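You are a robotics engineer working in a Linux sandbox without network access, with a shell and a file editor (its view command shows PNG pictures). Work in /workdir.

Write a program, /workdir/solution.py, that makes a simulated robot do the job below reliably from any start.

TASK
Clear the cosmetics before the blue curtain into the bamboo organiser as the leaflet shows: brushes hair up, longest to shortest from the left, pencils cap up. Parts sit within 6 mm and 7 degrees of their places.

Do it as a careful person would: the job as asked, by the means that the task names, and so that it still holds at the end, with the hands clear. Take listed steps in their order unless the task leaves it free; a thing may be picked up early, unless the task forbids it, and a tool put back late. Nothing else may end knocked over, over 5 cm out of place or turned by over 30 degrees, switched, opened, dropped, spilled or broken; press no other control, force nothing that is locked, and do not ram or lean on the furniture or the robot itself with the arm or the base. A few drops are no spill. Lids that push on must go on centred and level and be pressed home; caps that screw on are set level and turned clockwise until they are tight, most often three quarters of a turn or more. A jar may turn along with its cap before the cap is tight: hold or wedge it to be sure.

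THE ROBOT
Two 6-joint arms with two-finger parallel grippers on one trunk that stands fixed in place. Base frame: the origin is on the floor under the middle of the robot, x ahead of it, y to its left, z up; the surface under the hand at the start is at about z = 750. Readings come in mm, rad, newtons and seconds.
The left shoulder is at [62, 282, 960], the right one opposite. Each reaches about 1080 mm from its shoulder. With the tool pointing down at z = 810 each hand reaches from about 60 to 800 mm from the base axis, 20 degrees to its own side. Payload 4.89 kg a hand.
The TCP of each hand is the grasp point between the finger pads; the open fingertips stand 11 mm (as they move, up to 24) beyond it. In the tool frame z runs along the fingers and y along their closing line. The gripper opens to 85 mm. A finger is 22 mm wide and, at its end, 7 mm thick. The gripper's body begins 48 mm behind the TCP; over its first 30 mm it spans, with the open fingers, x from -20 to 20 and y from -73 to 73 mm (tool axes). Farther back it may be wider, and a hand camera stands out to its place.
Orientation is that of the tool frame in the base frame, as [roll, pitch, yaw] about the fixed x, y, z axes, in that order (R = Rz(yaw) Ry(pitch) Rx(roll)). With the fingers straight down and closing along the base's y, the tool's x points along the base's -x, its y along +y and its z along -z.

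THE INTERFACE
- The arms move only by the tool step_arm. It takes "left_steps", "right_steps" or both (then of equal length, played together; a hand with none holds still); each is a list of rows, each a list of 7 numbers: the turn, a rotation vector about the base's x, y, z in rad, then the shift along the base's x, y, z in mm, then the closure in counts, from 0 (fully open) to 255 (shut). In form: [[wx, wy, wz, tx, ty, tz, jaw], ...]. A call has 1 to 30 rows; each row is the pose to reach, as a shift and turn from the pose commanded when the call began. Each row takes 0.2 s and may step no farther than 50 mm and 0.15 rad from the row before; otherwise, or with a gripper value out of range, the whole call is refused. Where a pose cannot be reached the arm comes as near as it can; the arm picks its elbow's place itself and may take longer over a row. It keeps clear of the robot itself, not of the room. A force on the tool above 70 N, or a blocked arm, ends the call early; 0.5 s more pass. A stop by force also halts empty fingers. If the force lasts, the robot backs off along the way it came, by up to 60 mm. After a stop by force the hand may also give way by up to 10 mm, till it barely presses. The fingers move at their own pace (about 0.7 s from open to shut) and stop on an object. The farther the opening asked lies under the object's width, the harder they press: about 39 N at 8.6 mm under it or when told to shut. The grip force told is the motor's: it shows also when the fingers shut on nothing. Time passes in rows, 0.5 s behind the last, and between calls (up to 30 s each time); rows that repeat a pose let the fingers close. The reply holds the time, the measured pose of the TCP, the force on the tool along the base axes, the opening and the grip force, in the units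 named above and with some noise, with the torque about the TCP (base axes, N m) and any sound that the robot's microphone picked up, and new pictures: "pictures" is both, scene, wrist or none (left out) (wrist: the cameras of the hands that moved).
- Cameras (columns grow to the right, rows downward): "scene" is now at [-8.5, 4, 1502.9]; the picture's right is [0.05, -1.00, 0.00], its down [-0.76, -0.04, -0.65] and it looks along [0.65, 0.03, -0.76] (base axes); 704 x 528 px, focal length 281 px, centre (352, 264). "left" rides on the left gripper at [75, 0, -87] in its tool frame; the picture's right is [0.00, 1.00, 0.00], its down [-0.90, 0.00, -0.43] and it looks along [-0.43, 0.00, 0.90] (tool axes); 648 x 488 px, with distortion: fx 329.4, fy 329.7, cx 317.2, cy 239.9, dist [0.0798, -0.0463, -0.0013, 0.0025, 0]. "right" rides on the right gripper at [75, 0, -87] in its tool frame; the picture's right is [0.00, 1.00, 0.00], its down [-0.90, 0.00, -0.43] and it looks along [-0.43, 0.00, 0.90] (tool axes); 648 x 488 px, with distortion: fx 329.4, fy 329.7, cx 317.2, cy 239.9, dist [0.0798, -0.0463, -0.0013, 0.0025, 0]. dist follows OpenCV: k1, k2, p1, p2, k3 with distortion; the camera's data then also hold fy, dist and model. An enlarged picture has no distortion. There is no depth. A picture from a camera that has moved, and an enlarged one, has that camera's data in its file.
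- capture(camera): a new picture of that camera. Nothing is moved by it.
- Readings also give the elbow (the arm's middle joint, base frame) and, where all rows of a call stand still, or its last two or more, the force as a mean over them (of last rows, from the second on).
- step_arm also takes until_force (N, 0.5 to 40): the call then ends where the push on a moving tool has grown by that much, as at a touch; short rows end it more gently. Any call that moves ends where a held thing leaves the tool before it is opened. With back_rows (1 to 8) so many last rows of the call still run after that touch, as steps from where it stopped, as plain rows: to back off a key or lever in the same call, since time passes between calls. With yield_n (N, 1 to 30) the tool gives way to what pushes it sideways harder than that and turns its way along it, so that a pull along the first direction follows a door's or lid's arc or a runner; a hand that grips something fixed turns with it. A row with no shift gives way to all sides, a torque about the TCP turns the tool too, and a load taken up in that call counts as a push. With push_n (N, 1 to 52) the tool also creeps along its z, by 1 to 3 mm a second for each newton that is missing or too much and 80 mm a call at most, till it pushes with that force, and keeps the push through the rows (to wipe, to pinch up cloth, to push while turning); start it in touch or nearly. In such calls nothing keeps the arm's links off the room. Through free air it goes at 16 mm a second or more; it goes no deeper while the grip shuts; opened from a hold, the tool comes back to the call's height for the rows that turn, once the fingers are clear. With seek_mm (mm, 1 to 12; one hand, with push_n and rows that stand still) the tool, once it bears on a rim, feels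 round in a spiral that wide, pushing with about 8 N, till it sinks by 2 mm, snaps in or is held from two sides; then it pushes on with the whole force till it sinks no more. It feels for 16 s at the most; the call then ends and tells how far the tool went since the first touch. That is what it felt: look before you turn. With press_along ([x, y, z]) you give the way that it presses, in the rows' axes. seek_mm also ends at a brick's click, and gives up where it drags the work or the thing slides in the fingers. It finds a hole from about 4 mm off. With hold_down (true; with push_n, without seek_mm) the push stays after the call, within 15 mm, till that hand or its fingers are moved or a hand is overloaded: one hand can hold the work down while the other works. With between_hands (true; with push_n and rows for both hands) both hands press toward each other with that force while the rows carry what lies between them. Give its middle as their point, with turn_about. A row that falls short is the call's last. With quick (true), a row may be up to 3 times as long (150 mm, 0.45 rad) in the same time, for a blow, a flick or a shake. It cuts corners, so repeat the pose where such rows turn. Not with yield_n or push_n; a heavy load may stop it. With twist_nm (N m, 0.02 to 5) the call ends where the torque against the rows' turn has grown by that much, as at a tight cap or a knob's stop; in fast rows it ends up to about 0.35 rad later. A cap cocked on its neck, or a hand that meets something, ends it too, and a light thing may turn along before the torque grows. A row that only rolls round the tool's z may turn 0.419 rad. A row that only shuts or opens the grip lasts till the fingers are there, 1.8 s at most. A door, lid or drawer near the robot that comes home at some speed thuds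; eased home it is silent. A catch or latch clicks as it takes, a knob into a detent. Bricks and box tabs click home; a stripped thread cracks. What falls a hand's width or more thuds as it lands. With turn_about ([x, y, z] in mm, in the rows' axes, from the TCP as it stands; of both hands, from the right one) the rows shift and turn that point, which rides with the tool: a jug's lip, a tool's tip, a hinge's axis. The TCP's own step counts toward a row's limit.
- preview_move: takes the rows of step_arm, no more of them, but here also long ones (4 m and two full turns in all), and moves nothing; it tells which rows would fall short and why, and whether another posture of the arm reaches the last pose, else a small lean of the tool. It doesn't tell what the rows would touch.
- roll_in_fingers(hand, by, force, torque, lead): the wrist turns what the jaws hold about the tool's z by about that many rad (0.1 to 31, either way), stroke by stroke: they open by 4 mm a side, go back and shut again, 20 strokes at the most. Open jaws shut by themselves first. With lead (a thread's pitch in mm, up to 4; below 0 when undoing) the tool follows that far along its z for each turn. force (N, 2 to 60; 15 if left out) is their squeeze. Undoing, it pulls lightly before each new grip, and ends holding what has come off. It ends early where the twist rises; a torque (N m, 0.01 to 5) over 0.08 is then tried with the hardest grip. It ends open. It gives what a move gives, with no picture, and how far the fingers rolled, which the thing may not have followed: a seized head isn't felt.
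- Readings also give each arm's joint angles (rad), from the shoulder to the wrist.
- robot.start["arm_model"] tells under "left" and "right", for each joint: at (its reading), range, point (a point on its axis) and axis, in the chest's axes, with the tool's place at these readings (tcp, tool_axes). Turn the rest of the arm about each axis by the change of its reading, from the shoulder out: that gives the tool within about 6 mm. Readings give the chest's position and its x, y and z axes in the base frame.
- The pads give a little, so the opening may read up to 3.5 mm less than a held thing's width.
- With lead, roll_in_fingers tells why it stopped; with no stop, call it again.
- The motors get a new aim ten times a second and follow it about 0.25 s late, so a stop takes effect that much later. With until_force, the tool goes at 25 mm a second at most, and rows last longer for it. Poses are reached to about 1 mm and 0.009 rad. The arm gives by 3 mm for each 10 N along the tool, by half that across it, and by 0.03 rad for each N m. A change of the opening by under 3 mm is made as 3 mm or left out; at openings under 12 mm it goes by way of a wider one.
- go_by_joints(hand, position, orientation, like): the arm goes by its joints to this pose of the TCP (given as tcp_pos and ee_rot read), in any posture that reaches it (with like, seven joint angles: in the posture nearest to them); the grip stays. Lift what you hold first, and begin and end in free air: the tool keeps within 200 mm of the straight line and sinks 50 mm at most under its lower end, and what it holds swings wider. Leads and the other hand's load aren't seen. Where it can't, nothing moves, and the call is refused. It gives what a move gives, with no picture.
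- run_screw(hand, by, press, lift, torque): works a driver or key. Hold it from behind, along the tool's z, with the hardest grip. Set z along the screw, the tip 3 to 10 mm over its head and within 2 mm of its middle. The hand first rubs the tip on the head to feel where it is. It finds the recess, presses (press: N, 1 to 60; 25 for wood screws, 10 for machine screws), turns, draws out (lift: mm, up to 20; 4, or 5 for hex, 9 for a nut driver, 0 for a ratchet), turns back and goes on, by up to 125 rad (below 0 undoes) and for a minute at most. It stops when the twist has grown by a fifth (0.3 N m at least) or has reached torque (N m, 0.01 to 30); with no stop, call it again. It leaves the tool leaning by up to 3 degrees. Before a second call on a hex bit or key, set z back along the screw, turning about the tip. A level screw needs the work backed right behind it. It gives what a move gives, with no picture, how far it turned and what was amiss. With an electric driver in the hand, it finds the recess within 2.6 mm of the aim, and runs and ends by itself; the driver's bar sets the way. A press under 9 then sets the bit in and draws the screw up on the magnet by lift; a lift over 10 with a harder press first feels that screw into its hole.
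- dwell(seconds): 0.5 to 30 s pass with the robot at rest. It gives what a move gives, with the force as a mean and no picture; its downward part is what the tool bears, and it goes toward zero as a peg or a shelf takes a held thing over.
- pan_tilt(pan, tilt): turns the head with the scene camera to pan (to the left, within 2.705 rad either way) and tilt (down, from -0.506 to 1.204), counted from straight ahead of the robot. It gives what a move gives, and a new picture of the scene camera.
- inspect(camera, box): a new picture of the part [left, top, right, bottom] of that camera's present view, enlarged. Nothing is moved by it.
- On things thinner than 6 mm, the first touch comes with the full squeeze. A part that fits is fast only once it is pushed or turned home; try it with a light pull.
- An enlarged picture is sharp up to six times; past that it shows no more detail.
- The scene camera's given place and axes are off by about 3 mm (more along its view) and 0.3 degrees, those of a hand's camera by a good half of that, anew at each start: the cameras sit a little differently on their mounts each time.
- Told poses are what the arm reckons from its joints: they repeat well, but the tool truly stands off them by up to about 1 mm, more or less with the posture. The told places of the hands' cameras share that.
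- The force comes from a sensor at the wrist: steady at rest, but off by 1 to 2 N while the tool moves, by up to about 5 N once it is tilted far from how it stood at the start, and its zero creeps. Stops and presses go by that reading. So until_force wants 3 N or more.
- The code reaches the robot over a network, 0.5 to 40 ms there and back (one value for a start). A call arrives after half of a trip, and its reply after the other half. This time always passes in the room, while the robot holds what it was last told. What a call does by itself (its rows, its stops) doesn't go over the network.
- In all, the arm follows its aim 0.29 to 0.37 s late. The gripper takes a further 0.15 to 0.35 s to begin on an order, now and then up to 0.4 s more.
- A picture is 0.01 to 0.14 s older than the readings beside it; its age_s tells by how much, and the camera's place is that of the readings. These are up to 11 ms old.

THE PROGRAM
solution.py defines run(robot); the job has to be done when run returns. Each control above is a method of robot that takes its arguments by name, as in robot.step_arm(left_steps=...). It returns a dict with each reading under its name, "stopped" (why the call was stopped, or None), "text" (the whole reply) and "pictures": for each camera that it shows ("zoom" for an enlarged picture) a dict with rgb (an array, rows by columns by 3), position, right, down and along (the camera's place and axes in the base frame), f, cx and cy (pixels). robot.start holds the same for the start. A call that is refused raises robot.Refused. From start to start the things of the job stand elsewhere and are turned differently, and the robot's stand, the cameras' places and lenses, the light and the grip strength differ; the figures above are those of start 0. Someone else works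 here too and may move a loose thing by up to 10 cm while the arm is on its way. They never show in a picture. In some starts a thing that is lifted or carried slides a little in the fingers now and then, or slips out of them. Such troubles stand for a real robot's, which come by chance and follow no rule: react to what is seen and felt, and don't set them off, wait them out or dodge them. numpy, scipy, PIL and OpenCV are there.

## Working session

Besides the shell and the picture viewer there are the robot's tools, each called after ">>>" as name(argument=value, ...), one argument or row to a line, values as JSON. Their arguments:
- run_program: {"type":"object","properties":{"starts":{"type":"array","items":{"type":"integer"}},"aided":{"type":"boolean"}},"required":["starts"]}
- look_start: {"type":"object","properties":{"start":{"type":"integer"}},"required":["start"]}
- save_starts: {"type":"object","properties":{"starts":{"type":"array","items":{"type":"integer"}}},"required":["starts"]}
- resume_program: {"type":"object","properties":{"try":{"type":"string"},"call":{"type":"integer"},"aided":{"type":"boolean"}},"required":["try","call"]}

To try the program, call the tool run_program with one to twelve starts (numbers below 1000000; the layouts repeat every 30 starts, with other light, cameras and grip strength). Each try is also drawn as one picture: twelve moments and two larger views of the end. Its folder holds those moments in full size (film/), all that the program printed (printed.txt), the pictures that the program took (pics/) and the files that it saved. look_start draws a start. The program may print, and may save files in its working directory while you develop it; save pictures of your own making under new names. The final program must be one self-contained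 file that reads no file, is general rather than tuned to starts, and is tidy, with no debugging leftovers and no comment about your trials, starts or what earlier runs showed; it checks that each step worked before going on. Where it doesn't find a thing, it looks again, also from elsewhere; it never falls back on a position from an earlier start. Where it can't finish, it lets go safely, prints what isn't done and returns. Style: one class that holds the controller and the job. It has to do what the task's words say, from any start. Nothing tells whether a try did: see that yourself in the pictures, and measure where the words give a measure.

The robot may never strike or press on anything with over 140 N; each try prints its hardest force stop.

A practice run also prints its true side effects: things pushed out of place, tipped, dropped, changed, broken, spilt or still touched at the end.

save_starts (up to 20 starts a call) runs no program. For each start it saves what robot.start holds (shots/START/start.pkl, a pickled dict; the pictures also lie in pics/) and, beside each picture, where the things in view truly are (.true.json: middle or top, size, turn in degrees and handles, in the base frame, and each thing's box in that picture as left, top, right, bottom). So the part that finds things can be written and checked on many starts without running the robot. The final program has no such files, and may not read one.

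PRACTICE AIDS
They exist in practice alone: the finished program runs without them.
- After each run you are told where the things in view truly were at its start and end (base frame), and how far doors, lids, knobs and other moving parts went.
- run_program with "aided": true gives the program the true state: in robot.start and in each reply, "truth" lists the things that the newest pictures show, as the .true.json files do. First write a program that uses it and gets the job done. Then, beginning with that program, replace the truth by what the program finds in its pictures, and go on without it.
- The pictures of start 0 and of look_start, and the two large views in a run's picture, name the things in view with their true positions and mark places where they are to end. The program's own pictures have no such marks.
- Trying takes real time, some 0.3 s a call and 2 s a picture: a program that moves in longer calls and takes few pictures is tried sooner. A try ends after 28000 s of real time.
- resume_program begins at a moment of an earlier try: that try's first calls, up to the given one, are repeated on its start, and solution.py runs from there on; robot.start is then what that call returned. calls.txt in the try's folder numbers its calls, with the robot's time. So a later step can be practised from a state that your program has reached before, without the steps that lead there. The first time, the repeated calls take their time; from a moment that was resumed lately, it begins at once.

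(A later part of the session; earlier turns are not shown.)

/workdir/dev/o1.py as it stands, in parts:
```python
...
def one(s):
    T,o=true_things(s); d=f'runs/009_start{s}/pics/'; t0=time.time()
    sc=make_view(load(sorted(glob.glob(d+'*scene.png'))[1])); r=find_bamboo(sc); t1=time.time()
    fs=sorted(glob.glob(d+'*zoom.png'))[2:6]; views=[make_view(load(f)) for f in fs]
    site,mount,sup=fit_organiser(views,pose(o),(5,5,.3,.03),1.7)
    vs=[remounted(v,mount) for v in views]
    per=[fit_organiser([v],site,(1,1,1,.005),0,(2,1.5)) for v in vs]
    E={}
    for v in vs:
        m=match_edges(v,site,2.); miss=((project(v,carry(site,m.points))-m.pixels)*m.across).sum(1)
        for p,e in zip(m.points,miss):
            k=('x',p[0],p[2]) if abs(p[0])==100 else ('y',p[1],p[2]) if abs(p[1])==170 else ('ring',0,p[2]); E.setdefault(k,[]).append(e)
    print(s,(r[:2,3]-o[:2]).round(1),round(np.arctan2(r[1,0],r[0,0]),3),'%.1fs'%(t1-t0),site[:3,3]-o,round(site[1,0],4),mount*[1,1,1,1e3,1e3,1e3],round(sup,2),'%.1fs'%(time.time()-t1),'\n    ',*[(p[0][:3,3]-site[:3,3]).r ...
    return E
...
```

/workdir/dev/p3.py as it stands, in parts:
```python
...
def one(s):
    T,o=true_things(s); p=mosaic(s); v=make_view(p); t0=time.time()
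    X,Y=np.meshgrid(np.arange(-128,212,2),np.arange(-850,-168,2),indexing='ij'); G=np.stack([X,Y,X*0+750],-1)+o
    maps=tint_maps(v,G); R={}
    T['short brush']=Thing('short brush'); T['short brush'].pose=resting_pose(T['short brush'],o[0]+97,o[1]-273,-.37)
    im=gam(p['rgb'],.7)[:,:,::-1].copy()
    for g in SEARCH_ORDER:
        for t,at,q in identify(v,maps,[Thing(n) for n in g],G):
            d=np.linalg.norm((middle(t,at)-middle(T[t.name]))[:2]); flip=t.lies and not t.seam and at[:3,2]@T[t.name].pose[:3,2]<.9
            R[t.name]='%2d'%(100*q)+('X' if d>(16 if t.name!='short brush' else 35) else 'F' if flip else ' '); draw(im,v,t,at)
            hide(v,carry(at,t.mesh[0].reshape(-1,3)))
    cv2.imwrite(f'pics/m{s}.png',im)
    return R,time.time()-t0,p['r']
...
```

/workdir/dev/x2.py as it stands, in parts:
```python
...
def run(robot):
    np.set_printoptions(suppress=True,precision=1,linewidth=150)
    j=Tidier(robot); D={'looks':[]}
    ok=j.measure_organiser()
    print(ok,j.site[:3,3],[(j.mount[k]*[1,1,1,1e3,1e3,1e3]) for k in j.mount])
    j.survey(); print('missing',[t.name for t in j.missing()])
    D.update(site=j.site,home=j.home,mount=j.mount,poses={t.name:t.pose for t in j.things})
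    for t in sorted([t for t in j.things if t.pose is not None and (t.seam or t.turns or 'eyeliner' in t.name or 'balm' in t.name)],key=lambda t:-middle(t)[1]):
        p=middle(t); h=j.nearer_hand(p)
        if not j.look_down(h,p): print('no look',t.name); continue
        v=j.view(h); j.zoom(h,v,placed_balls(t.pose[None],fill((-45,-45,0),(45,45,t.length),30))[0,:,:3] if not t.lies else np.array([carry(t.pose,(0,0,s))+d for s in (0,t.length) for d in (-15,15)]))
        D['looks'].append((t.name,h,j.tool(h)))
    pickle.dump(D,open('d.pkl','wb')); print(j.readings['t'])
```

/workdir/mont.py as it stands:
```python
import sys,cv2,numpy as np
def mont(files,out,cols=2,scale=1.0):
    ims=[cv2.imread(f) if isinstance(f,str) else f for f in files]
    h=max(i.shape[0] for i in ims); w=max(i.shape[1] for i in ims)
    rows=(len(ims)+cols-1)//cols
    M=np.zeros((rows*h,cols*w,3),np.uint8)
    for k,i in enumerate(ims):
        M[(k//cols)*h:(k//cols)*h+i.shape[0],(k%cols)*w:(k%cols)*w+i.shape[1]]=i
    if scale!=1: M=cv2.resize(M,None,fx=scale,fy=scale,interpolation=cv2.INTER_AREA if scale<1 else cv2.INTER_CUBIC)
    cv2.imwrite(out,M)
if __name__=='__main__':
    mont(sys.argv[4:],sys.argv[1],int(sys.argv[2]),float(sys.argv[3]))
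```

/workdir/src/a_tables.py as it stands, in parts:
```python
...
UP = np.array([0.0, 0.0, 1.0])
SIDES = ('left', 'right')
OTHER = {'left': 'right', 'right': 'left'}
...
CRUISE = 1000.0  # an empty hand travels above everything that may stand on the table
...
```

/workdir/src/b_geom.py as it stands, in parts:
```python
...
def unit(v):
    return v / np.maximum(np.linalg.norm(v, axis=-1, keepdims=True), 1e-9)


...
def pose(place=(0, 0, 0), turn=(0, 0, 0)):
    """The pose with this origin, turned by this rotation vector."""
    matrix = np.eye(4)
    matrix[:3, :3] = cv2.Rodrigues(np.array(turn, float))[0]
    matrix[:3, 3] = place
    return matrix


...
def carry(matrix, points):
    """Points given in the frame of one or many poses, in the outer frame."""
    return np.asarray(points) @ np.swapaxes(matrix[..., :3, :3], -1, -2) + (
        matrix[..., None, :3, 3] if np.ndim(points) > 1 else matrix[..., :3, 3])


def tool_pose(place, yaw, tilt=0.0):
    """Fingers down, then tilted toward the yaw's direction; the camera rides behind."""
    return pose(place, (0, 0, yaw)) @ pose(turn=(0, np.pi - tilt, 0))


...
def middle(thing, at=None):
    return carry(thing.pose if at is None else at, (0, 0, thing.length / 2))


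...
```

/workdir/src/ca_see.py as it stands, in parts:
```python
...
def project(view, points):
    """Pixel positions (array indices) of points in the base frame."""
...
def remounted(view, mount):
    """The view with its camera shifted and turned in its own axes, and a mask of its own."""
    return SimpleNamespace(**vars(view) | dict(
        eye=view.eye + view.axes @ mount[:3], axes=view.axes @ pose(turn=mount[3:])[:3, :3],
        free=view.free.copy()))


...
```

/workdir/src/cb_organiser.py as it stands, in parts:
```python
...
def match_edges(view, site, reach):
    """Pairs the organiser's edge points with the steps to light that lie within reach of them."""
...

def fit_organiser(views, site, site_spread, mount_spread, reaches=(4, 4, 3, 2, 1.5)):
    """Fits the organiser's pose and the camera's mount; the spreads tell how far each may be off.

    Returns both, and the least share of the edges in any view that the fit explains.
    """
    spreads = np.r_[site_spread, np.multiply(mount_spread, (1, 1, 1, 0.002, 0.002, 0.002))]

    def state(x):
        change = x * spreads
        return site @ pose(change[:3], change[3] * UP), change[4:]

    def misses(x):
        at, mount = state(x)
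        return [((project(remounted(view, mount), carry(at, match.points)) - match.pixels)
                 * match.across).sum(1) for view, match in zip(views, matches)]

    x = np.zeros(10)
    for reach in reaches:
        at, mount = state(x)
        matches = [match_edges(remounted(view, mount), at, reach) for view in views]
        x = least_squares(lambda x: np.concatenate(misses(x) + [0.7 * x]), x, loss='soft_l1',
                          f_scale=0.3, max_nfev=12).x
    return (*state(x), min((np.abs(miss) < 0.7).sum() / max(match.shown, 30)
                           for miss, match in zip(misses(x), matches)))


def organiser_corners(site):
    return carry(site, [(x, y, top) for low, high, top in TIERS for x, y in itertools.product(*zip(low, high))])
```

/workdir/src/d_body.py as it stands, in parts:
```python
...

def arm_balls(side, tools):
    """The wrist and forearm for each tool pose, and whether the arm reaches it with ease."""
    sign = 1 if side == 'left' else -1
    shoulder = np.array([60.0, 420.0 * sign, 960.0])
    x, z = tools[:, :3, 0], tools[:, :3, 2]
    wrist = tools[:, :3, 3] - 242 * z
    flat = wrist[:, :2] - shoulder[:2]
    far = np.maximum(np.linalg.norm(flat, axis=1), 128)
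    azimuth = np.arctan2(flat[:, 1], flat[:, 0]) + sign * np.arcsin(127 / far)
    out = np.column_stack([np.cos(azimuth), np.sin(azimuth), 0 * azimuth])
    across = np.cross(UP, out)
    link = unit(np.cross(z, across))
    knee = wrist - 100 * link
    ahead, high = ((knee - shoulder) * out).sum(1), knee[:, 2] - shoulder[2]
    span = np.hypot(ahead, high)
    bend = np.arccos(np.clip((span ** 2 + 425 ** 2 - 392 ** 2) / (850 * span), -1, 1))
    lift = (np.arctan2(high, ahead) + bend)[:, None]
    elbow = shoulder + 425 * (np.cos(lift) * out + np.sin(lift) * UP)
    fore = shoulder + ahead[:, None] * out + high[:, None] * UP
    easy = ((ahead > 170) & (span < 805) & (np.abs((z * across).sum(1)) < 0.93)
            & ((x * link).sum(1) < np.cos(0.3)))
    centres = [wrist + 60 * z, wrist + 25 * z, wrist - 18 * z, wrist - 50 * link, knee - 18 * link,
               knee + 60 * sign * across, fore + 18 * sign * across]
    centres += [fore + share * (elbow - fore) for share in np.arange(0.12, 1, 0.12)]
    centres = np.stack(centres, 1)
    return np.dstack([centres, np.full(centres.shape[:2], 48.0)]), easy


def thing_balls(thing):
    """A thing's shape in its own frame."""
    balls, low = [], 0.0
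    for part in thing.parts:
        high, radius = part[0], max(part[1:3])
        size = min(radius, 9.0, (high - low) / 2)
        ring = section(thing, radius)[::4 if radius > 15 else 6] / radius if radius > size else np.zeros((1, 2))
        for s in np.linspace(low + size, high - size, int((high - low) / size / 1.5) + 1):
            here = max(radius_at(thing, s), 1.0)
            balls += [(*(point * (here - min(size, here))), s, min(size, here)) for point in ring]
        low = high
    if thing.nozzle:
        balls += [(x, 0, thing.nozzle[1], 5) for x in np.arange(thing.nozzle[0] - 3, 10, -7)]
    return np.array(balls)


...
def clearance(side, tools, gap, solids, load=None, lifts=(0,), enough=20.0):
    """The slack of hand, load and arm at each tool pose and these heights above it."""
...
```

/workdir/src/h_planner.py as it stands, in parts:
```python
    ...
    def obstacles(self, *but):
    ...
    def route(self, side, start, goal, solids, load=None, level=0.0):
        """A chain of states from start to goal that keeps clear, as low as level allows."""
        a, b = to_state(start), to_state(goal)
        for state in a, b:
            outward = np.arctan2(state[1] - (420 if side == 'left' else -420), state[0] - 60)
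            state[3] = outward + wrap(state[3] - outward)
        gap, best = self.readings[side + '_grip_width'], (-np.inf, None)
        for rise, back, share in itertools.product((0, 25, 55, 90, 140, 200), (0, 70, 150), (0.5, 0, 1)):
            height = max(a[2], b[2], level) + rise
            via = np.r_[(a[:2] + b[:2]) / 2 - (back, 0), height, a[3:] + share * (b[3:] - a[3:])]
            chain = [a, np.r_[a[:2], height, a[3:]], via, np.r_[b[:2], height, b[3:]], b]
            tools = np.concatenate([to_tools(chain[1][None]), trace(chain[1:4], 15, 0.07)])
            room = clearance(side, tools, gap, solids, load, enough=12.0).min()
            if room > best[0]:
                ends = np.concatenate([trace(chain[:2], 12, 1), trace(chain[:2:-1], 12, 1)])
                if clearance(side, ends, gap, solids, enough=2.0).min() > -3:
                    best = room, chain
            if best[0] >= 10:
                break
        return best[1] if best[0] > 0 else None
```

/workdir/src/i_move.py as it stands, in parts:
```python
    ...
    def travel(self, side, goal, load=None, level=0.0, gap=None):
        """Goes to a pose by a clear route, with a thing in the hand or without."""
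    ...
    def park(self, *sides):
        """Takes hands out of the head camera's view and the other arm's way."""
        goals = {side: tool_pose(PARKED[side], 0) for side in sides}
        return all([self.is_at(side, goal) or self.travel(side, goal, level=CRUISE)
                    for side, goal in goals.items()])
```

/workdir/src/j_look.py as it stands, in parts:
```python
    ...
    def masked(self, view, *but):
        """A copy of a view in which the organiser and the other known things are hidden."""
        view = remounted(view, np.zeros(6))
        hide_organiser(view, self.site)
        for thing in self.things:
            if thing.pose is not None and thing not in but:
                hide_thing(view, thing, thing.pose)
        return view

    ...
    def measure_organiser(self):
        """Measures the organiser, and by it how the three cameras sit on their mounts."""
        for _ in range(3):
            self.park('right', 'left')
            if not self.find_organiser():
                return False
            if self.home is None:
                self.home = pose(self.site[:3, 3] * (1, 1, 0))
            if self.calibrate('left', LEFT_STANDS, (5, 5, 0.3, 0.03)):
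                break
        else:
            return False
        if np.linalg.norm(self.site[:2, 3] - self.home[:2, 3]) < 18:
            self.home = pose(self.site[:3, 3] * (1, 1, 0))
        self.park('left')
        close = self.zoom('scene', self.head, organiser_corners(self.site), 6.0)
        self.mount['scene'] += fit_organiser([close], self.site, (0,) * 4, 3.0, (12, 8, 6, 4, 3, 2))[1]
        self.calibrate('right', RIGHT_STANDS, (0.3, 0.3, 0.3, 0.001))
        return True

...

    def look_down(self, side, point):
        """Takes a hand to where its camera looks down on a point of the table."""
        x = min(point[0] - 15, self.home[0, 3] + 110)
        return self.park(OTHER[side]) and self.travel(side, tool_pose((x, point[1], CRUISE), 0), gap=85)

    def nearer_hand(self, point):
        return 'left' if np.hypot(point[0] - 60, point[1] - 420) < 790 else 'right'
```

>>> run_program(
  starts=[32],
)

```text
start 32: the program ran to its end; ended at 61 s after 45 calls; force stops 0; side effects: none; picture: runs/014_start32/film.png
truly, at the start (base frame, mm): bamboo organiser middle [712.0, 265.0, 783.0], turned -90.0 degrees; face cream jar middle [635.0, 5.0, 770.0], turned 2.0 degrees; cleansing balm jar middle [848.0, -243.0, 767.0], turned -90.0 degrees; face powder jar middle [826.0, -316.0, 769.0], turned -100.0 degrees; foundation bottle middle [886.0, -140.0, 777.0], turned 129.0 degrees; toner bottle middle [728.0, -468.0, 827.0], turned -78.0 degrees; lotion pump bottle middle [881.0, -470.0, 822.0], turned 85.0 degrees; lip balm middle [749.0, -65.0, 757.0], turned -174.0 degrees; eyeliner pen middle [655.0, -225.0, 754.0], turned -56.0 degrees; eyebrow pencil middle [802.0, 63.0, 755.0], turned 64.0 degrees; lip liner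 middle [721.0, -110.0, 754.0], turned -173.0 degrees; powder brush middle [747.0, -200.0, 757.0], turned 122.0 degrees; eyeliner brush middle [754.0, -17.0, 753.0], turned -37.0 degrees; eyebrow brush middle [799.0, -81.0, 756.0], turned -85.0 degrees; blush brush middle [831.0, -378.0, 757.0], turned 160.0 degrees; lip brush middle [706.0, -362.0, 753.0], turned 141.0 degrees
truly, at the end (base frame, mm): bamboo organiser middle [712.0, 265.0, 783.0], turned -90.0 degrees; face cream jar middle [635.0, 5.0, 770.0], turned 2.0 degrees; cleansing balm jar middle [848.0, -243.0, 767.0], turned -90.0 degrees; face powder jar middle [826.0, -316.0, 769.0], turned -100.0 degrees; foundation bottle middle [886.0, -140.0, 777.0], turned 129.0 degrees; toner bottle middle [728.0, -468.0, 827.0], turned -78.0 degrees; lotion pump bottle middle [881.0, -470.0, 822.0], turned 85.0 degrees; lip balm middle [749.0, -65.0, 757.0], turned -174.0 degrees; eyeliner pen middle [655.0, -225.0, 754.0], turned -56.0 degrees; lip liner middle [721.0, -110.0, 754.0], turned -173.0 degrees; powder brush middle [747.0, -200.0, 757.0], turned 122.0 degrees; eyeliner brush middle [754.0, -17.0, 753.0], turned -37.0 degrees; eyebrow brush middle [799.0, -81.0, 756.0], turned -85.0 degrees; blush brush middle [831.0, -378.0, 757.0], turned 160.0 degrees; lip brush middle [706.0, -362.0, 753.0], turned 141.0 degrees; eyeshadow brush middle [800.0, -9.0, 755.0], turned 157.0 degrees
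True [713.3 266.   -1.8] [array([ 2.1, -1.6,  1.1, -3. ,  2.2,  0.8]), array([ 3.1, -0.8, -0.2,  3.5, -1.4, -1.1]), array([-0.8,  5.4, -2.3,  1.9,  3.7,  0.4])]
missing ['eyeliner brush']
no look eyebrow pencil
60.7
```

```bash
cd /workdir && cat runs/014_start32/calls.txt | tr '\n' ';'; ls runs/014_start32/pics/*.png | xargs -n1 basename | tr '\n' ' '; python3 mont.py pics/a.png 5 0.5 $(ls runs/014_start32/pics/*zoom.png)
```

```text
1 2.7 s step_arm;2 6.0 s step_arm;3 7.0 s pan_tilt;4 7.2 s inspect;5 11.4 s step_arm;6 11.5 s capture;7 11.5 s inspect;8 14.8 s step_arm;9 14.9 s capture;10 14.9 s inspect;11 17.8 s step_arm;12 17.8 s capture;13 17.9 s inspect;14 21.8 s step_arm;15 21.8 s capture;16 21.9 s inspect;17 25.9 s step_arm;18 25.9 s inspect;19 30.7 s step_arm;20 30.7 s capture;21 30.8 s inspect;22 33.3 s step_arm;23 33.3 s capture;24 33.4 s inspect;25 38.4 s step_arm;26 38.4 s inspect;27 38.5 s inspect;28 49.3 s step_arm;29 49.4 s capture;30 49.4 s inspect;31 51.1 s step_arm;32 51.2 s capture;33 51.2 s inspect;34 53.3 s step_arm;35 53.4 s capture;36 53.4 s inspect;37 55.9 s step_arm;38 55.9 s capture;39 56.0 s inspect;40 58.3 s step_arm;41 58.3 s capture;42 58.4 s inspect;43 60.7 s step_arm;44 60.7 s capture;45 60.8 s inspect;000_left.png 000_right.png 000_scene.png 004_scene.png 005_zoom.png 007_left.png 008_zoom.png 011_left.png 012_zoom.png 014_left.png 015_zoom.png 018_left.png 019_zoom.png 021_zoom.png 024_right.png 025_zoom.png 027_right.png 028_zoom.png 031_zoom.png 032_zoom.png 035_right.png 036_zoom.png 038_right.png 039_zoom.png 041_right.png 042_zoom.png 045_right.png 046_zoom.png 048_right.png 049_zoom.png 051_right.png 052_zoom.png 
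```

View /workdir/pics/a.png

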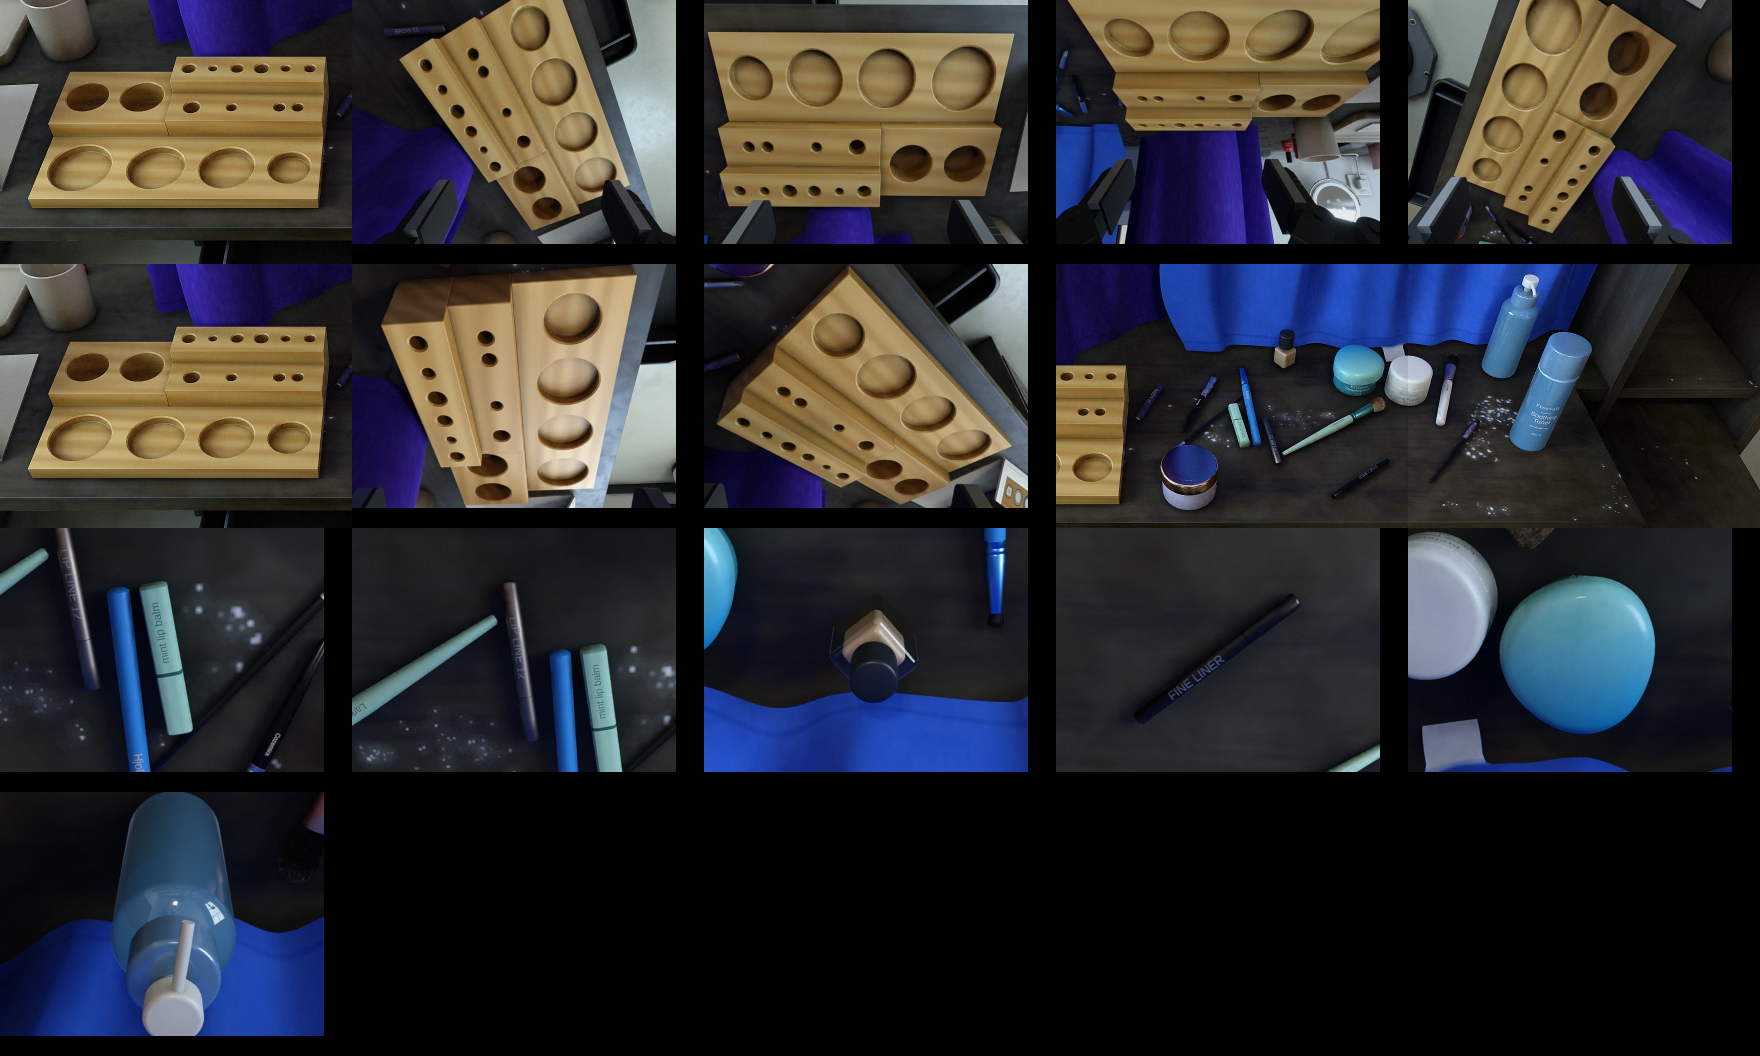

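```bash
cd /workdir && sed -i "s/'short brush'/'eyeshadow brush'/g" src/*.py dev/p3.py dev/k*.py && python3 - <<'E'
p='/workdir/src/j_look.py'; s=open(p).read()
s=s[:s.index("    def look_down(")]+'''    def look_down(self, point, sides=SIDES):
        """Takes a hand to where its camera looks down on a point. Returns which hand, or None."""
        solids = self.obstacles()
        for side, short in itertools.product(sides, (15, 60, 105)):
            way = unit((point - shoulder(side)) * (1, 1, 0))
            stand = tool_pose(point * (1, 1, 0) - short * way + CRUISE * UP, np.arctan2(way[1], way[0]) / 2)
            if (clearance(side, stand, 85, solids)[0] > 10 and self.park(OTHER[side])
                    and self.travel(side, stand, gap=85)):
                return side
        return None
'''
open(p,'w').write(s)
p='/workdir/src/d_body.py'; s=open(p).read()
s=s.replace('''def arm_balls(side, tools):''','''def shoulder(side):
    return np.array([60.0, 420.0 if side == 'left' else -420.0, 960.0])


def arm_balls(side, tools):''').replace('''    sign = 1 if side == 'left' else -1
    shoulder = np.array([60.0, 420.0 * sign, 960.0])
''','''    sign, root = 1 if side == 'left' else -1, shoulder(side)
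''')
a=s.index("    x, z = tools[:, :3, 0]"); b=s.index("def thing_balls")
s=s[:a]+s[a:b].replace("shoulder","root")+s[b:]
open(p,'w').write(s)
p='/workdir/src/h_planner.py'; s=open(p).read()
s=s.replace("outward = np.arctan2(state[1] - (420 if side == 'left' else -420), state[0] - 60)","outward = np.arctan2(*(state[:2] - shoulder(side)[:2])[::-1])")
open(p,'w').write(s)
p='/workdir/src/cb_organiser.py'; s=open(p).read()
a=s.index("def fit_organiser"); b=s.index("def organiser_corners")
s=s[:a]+'''def fit_organiser(views, site, site_spread, mount_spread, reaches):
    """Fits the organiser's pose and the camera's mount; the spreads tell how far each may be off.

    Returns both, and the least share of the edges in any view that the fit explains.
    """
    spreads = np.r_[site_spread, np.multiply(mount_spread, (1, 1, 1.6, 0.002, 0.002, 0.002)),
                    np.full(3 * len(views), 0.25 * (len(views) > 1))]

    def state(x):
        change = x * spreads
        cameras = [remounted(view, change[4:10] + np.r_[stray, 0, 0, 0])
                   for view, stray in zip(views, change[10:].reshape(-1, 3))]
        return site @ pose(change[:3], change[3] * UP), change[4:10], cameras

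    def misses(x):
        at, _, cameras = state(x)
        return [((project(camera, carry(at, match.points)) - match.pixels) * match.across).sum(1)
                for camera, match in zip(cameras, matches)]

    def residuals(x):
        miss = np.concatenate(misses(x))
        return np.r_[1.5 * miss / (1 + (miss / 0.3) ** 2) ** 0.3, x]

    x = np.zeros(len(spreads))
    for reach in reaches:
        at, _, cameras = state(x)
        matches = [match_edges(camera, at, reach) for camera in cameras]
        x = least_squares(residuals, x, max_nfev=12).x
    support = min((np.abs(miss) < 0.7).sum() / max(match.shown, 30)
                  for miss, match in zip(misses(x), matches))
    return *state(x)[:2], support


'''+s[b:]
open(p,'w').write(s)
p='/workdir/src/ca_see.py'; s=open(p).read()
s=s.replace('''    """The view with its camera shifted and turned in its own axes, and a mask of its own."""''','''    """The view with its camera shifted and turned in its own axes."""''').replace(''',
        free=view.free.copy()))''','''))''')
open(p,'w').write(s)
p='/workdir/src/j_look.py'; s=open(p).read()
s=s.replace("view = remounted(view, np.zeros(6))","view = SimpleNamespace(**vars(view) | dict(free=view.free.copy()))").replace("(5, 5, 0.3, 0.03)","(5, 5, 0.4, 0.03)")
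open(p,'w').write(s)
p='/workdir/dev/x2.py'; s=open(p).read()
s=s.replace("p=middle(t); h=j.nearer_hand(p)\n        if not j.look_down(h,p):","p=middle(t); h=j.look_down(p)\n        if not h:")
open(p,'w').write(s)
p='/workdir/dev/o1.py'; s=open(p).read()
s=s.replace("(5,5,.3,.03),1.7)","(5,5,.4,.03),1.7,(10,7,5,4,3,2,1.5))")
open(p,'w').write(s)
E
export OMP_NUM_THREADS=1 OPENBLAS_NUM_THREADS=1; python3 dev/o1.py; dev/build.sh dev/x2.py
```

```text
2 [-10.2  -5.2] 0.022 0.3s [ 1.01 -1.27  0.01] -0.0033 [-1.26  1.37  0.31  1.11  0.41  1.91] 0.85 0.9s 
     [-0.1 -0.  -0.1] [0.  0.1 0.1] [0.1 0.  0. ] [ 0.  -0.1  0.1] [0.94 0.94 0.98 0.85]
0 [-4.8 -1.5] 0.011 0.3s [-1.   -0.18 -0.1 ] -0.0013 [-1.07 -0.06  0.86 -1.16  0.15  4.32] 0.83 0.9s 
     [-0.   0.2  0.1] [ 0.  0. -0.] [-0.  -0.1  0.1] [ 0.  -0.1 -0.1] [0.94 0.9  0.96 0.83]
3 [-3.8 -4.8] 0.011 0.1s [ 1.15  0.15 -0.15] 0.0001 [ 1.03  0.51 -5.27  1.68  0.66 -1.22] 0.83 0.9s 
     [-0.   0.1 -0. ] [-0.   0.1 -0.1] [-0.  -0.   0.2] [ 0.2 -0.1 -0.1] [0.92 0.93 0.98 0.81]
1 [-7.4 -1.2] 0.011 0.1s [ 0.42 -0.02 -0.28] -0.0011 [ 0.2   0.94 -1.91 -0.42  3.77  1.71] 0.78 0.9s 
     [0.1 0.1 0.2] [ 0.   0.  -0.4] [-0.1 -0.1  0.1] [ 0.  -0.1 -0.2] [0.91 0.93 0.98 0.78]
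5 [-6.3 -1.2] 0.0 0.2s [ 0.02  1.36 -0.08] 0.002 [ 1.04  0.56 -1.32  2.06 -0.09 -0.18] 0.88 0.9s 
     [ 0.   0.3 -0.1] [ 0.1 -0.1  0.1] [-0.  -0.1 -0.1] [-0.3 -0.1  0.2] [0.94 0.93 0.97 0.87]
10 [-10.5   1.6] 0.0 0.2s [ 1.72 -0.75  0.03] 0.0008 [-0.95  0.1  -1.18  1.77 -1.4  -0.65] 0.81 0.9s 
     [-0.1  0.2  0. ] [ 0.2 -0.2 -0.3] [ 0.  -0.  -0.1] [-0.9  0.2  0.6] [0.91 0.96 0.96 0.81]
13 [-4.2  5. ] 0.0 0.1s [-0.69  0.17 -0.33] -0.0006 [ 0.23 -0.16  0.46  0.64 -1.85 -0.83] 0.88 0.9s 
     [0.  0.1 0.1] [ 0.   0.1 -0.1] [ 0.1 -0.   0. ] [-0.3 -0.1 -0.1] [0.93 0.87 0.97 0.9 ]
7 [-4.6 -5.7] 0.0 0.1s [-1.01  0.03 -0.41] -0.0001 [-0.92 -0.18  0.56  2.61  3.53  1.03] 0.83 1.0s 
     [ 0.2 -0.   0.2] [-0.1  0.2 -0.1] [-0.  -0.1  0.1] [-0.1 -0.1 -0.3] [0.95 0.94 0.98 0.85]
18 [-16.6 -11.5] 0.022 0.2s [-0.6   0.29 -0.16] 0.0011 [ 0.46 -0.33  0.    3.63  1.51 -1.67] 0.82 0.9s 
     [0.1 0.  0.2] [-0.  0.  0.] [-0.1 -0.  -0.2] [-0.  -0.  -0.1] [0.95 0.91 0.97 0.82]
27 [-11.6  -3.9] -0.011 0.2s [-0.28 -0.11 -0.  ] -0.0022 [-0.17 -1.13  2.69  1.85  0.69  1.14] 0.9 0.9s 
     [-0.   0.1  0. ] [ 0.  0. -0.] [0.  0.  0.1] [-0.1 -0.1  0. ] [0.96 0.9  0.99 0.94]
22 [-5.9 -0.2] 0.022 0.1s [ 0.37  0.66 -0.06] -0.0004 [1.73 2.64 0.73 0.55 1.01 0.45] 0.84 0.9s 
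     [ 0.1 -0.1 -0.1] [ 0.  -0.   0.1] [-0.   0.1 -0.1] [-0.2 -0.   0.1] [0.9  0.91 0.96 0.8 ]
28 [-0.5 -0.2] 0.011 0.1s [-0.82  0.14 -0.51] -0.0003 [ 0.35 -1.36  1.37 -0.65  0.25  1.14] 0.68 0.9s 
     [0.2 0.1 0. ] [-0.   0.1 -0.1] [-0.1 -0.2  0.2] [ 0.1  0.1 -0.5] [0.96 0.9  0.99 0.72]
('ring', 0, np.float64(789.0)) 1771 [-0.08  0.12  0.31]
('ring', 0, np.float64(795.0)) 4331 [-0.13  0.07  0.3 ]
('ring', 0, np.float64(815.0)) 5772 [-0.13  0.11  0.34]
('x', np.float64(-100.0), np.float64(750.0)) 4 [0.18 0.26 0.34]
('x', np.float64(-100.0), np.float64(768.0)) 1816 [-0.15  0.    0.16]
('x', np.float64(100.0), np.float64(790.0)) 763 [-0.2  -0.06  0.14]
('x', np.float64(100.0), np.float64(816.0)) 1194 [-0.15  0.    0.19]
('y', np.float64(-170.0), np.float64(768.0)) 519 [-0.13  0.08  0.25]
('y', np.float64(-170.0), np.float64(796.0)) 216 [-0.1   0.09  0.3 ]
('y', np.float64(-170.0), np.float64(816.0)) 214 [-0.15  0.04  0.22]
('y', np.float64(170.0), np.float64(768.0)) 205 [-0.2   0.    0.22]
('y', np.float64(170.0), np.float64(790.0)) 297 [-0.15  0.    0.21]
```

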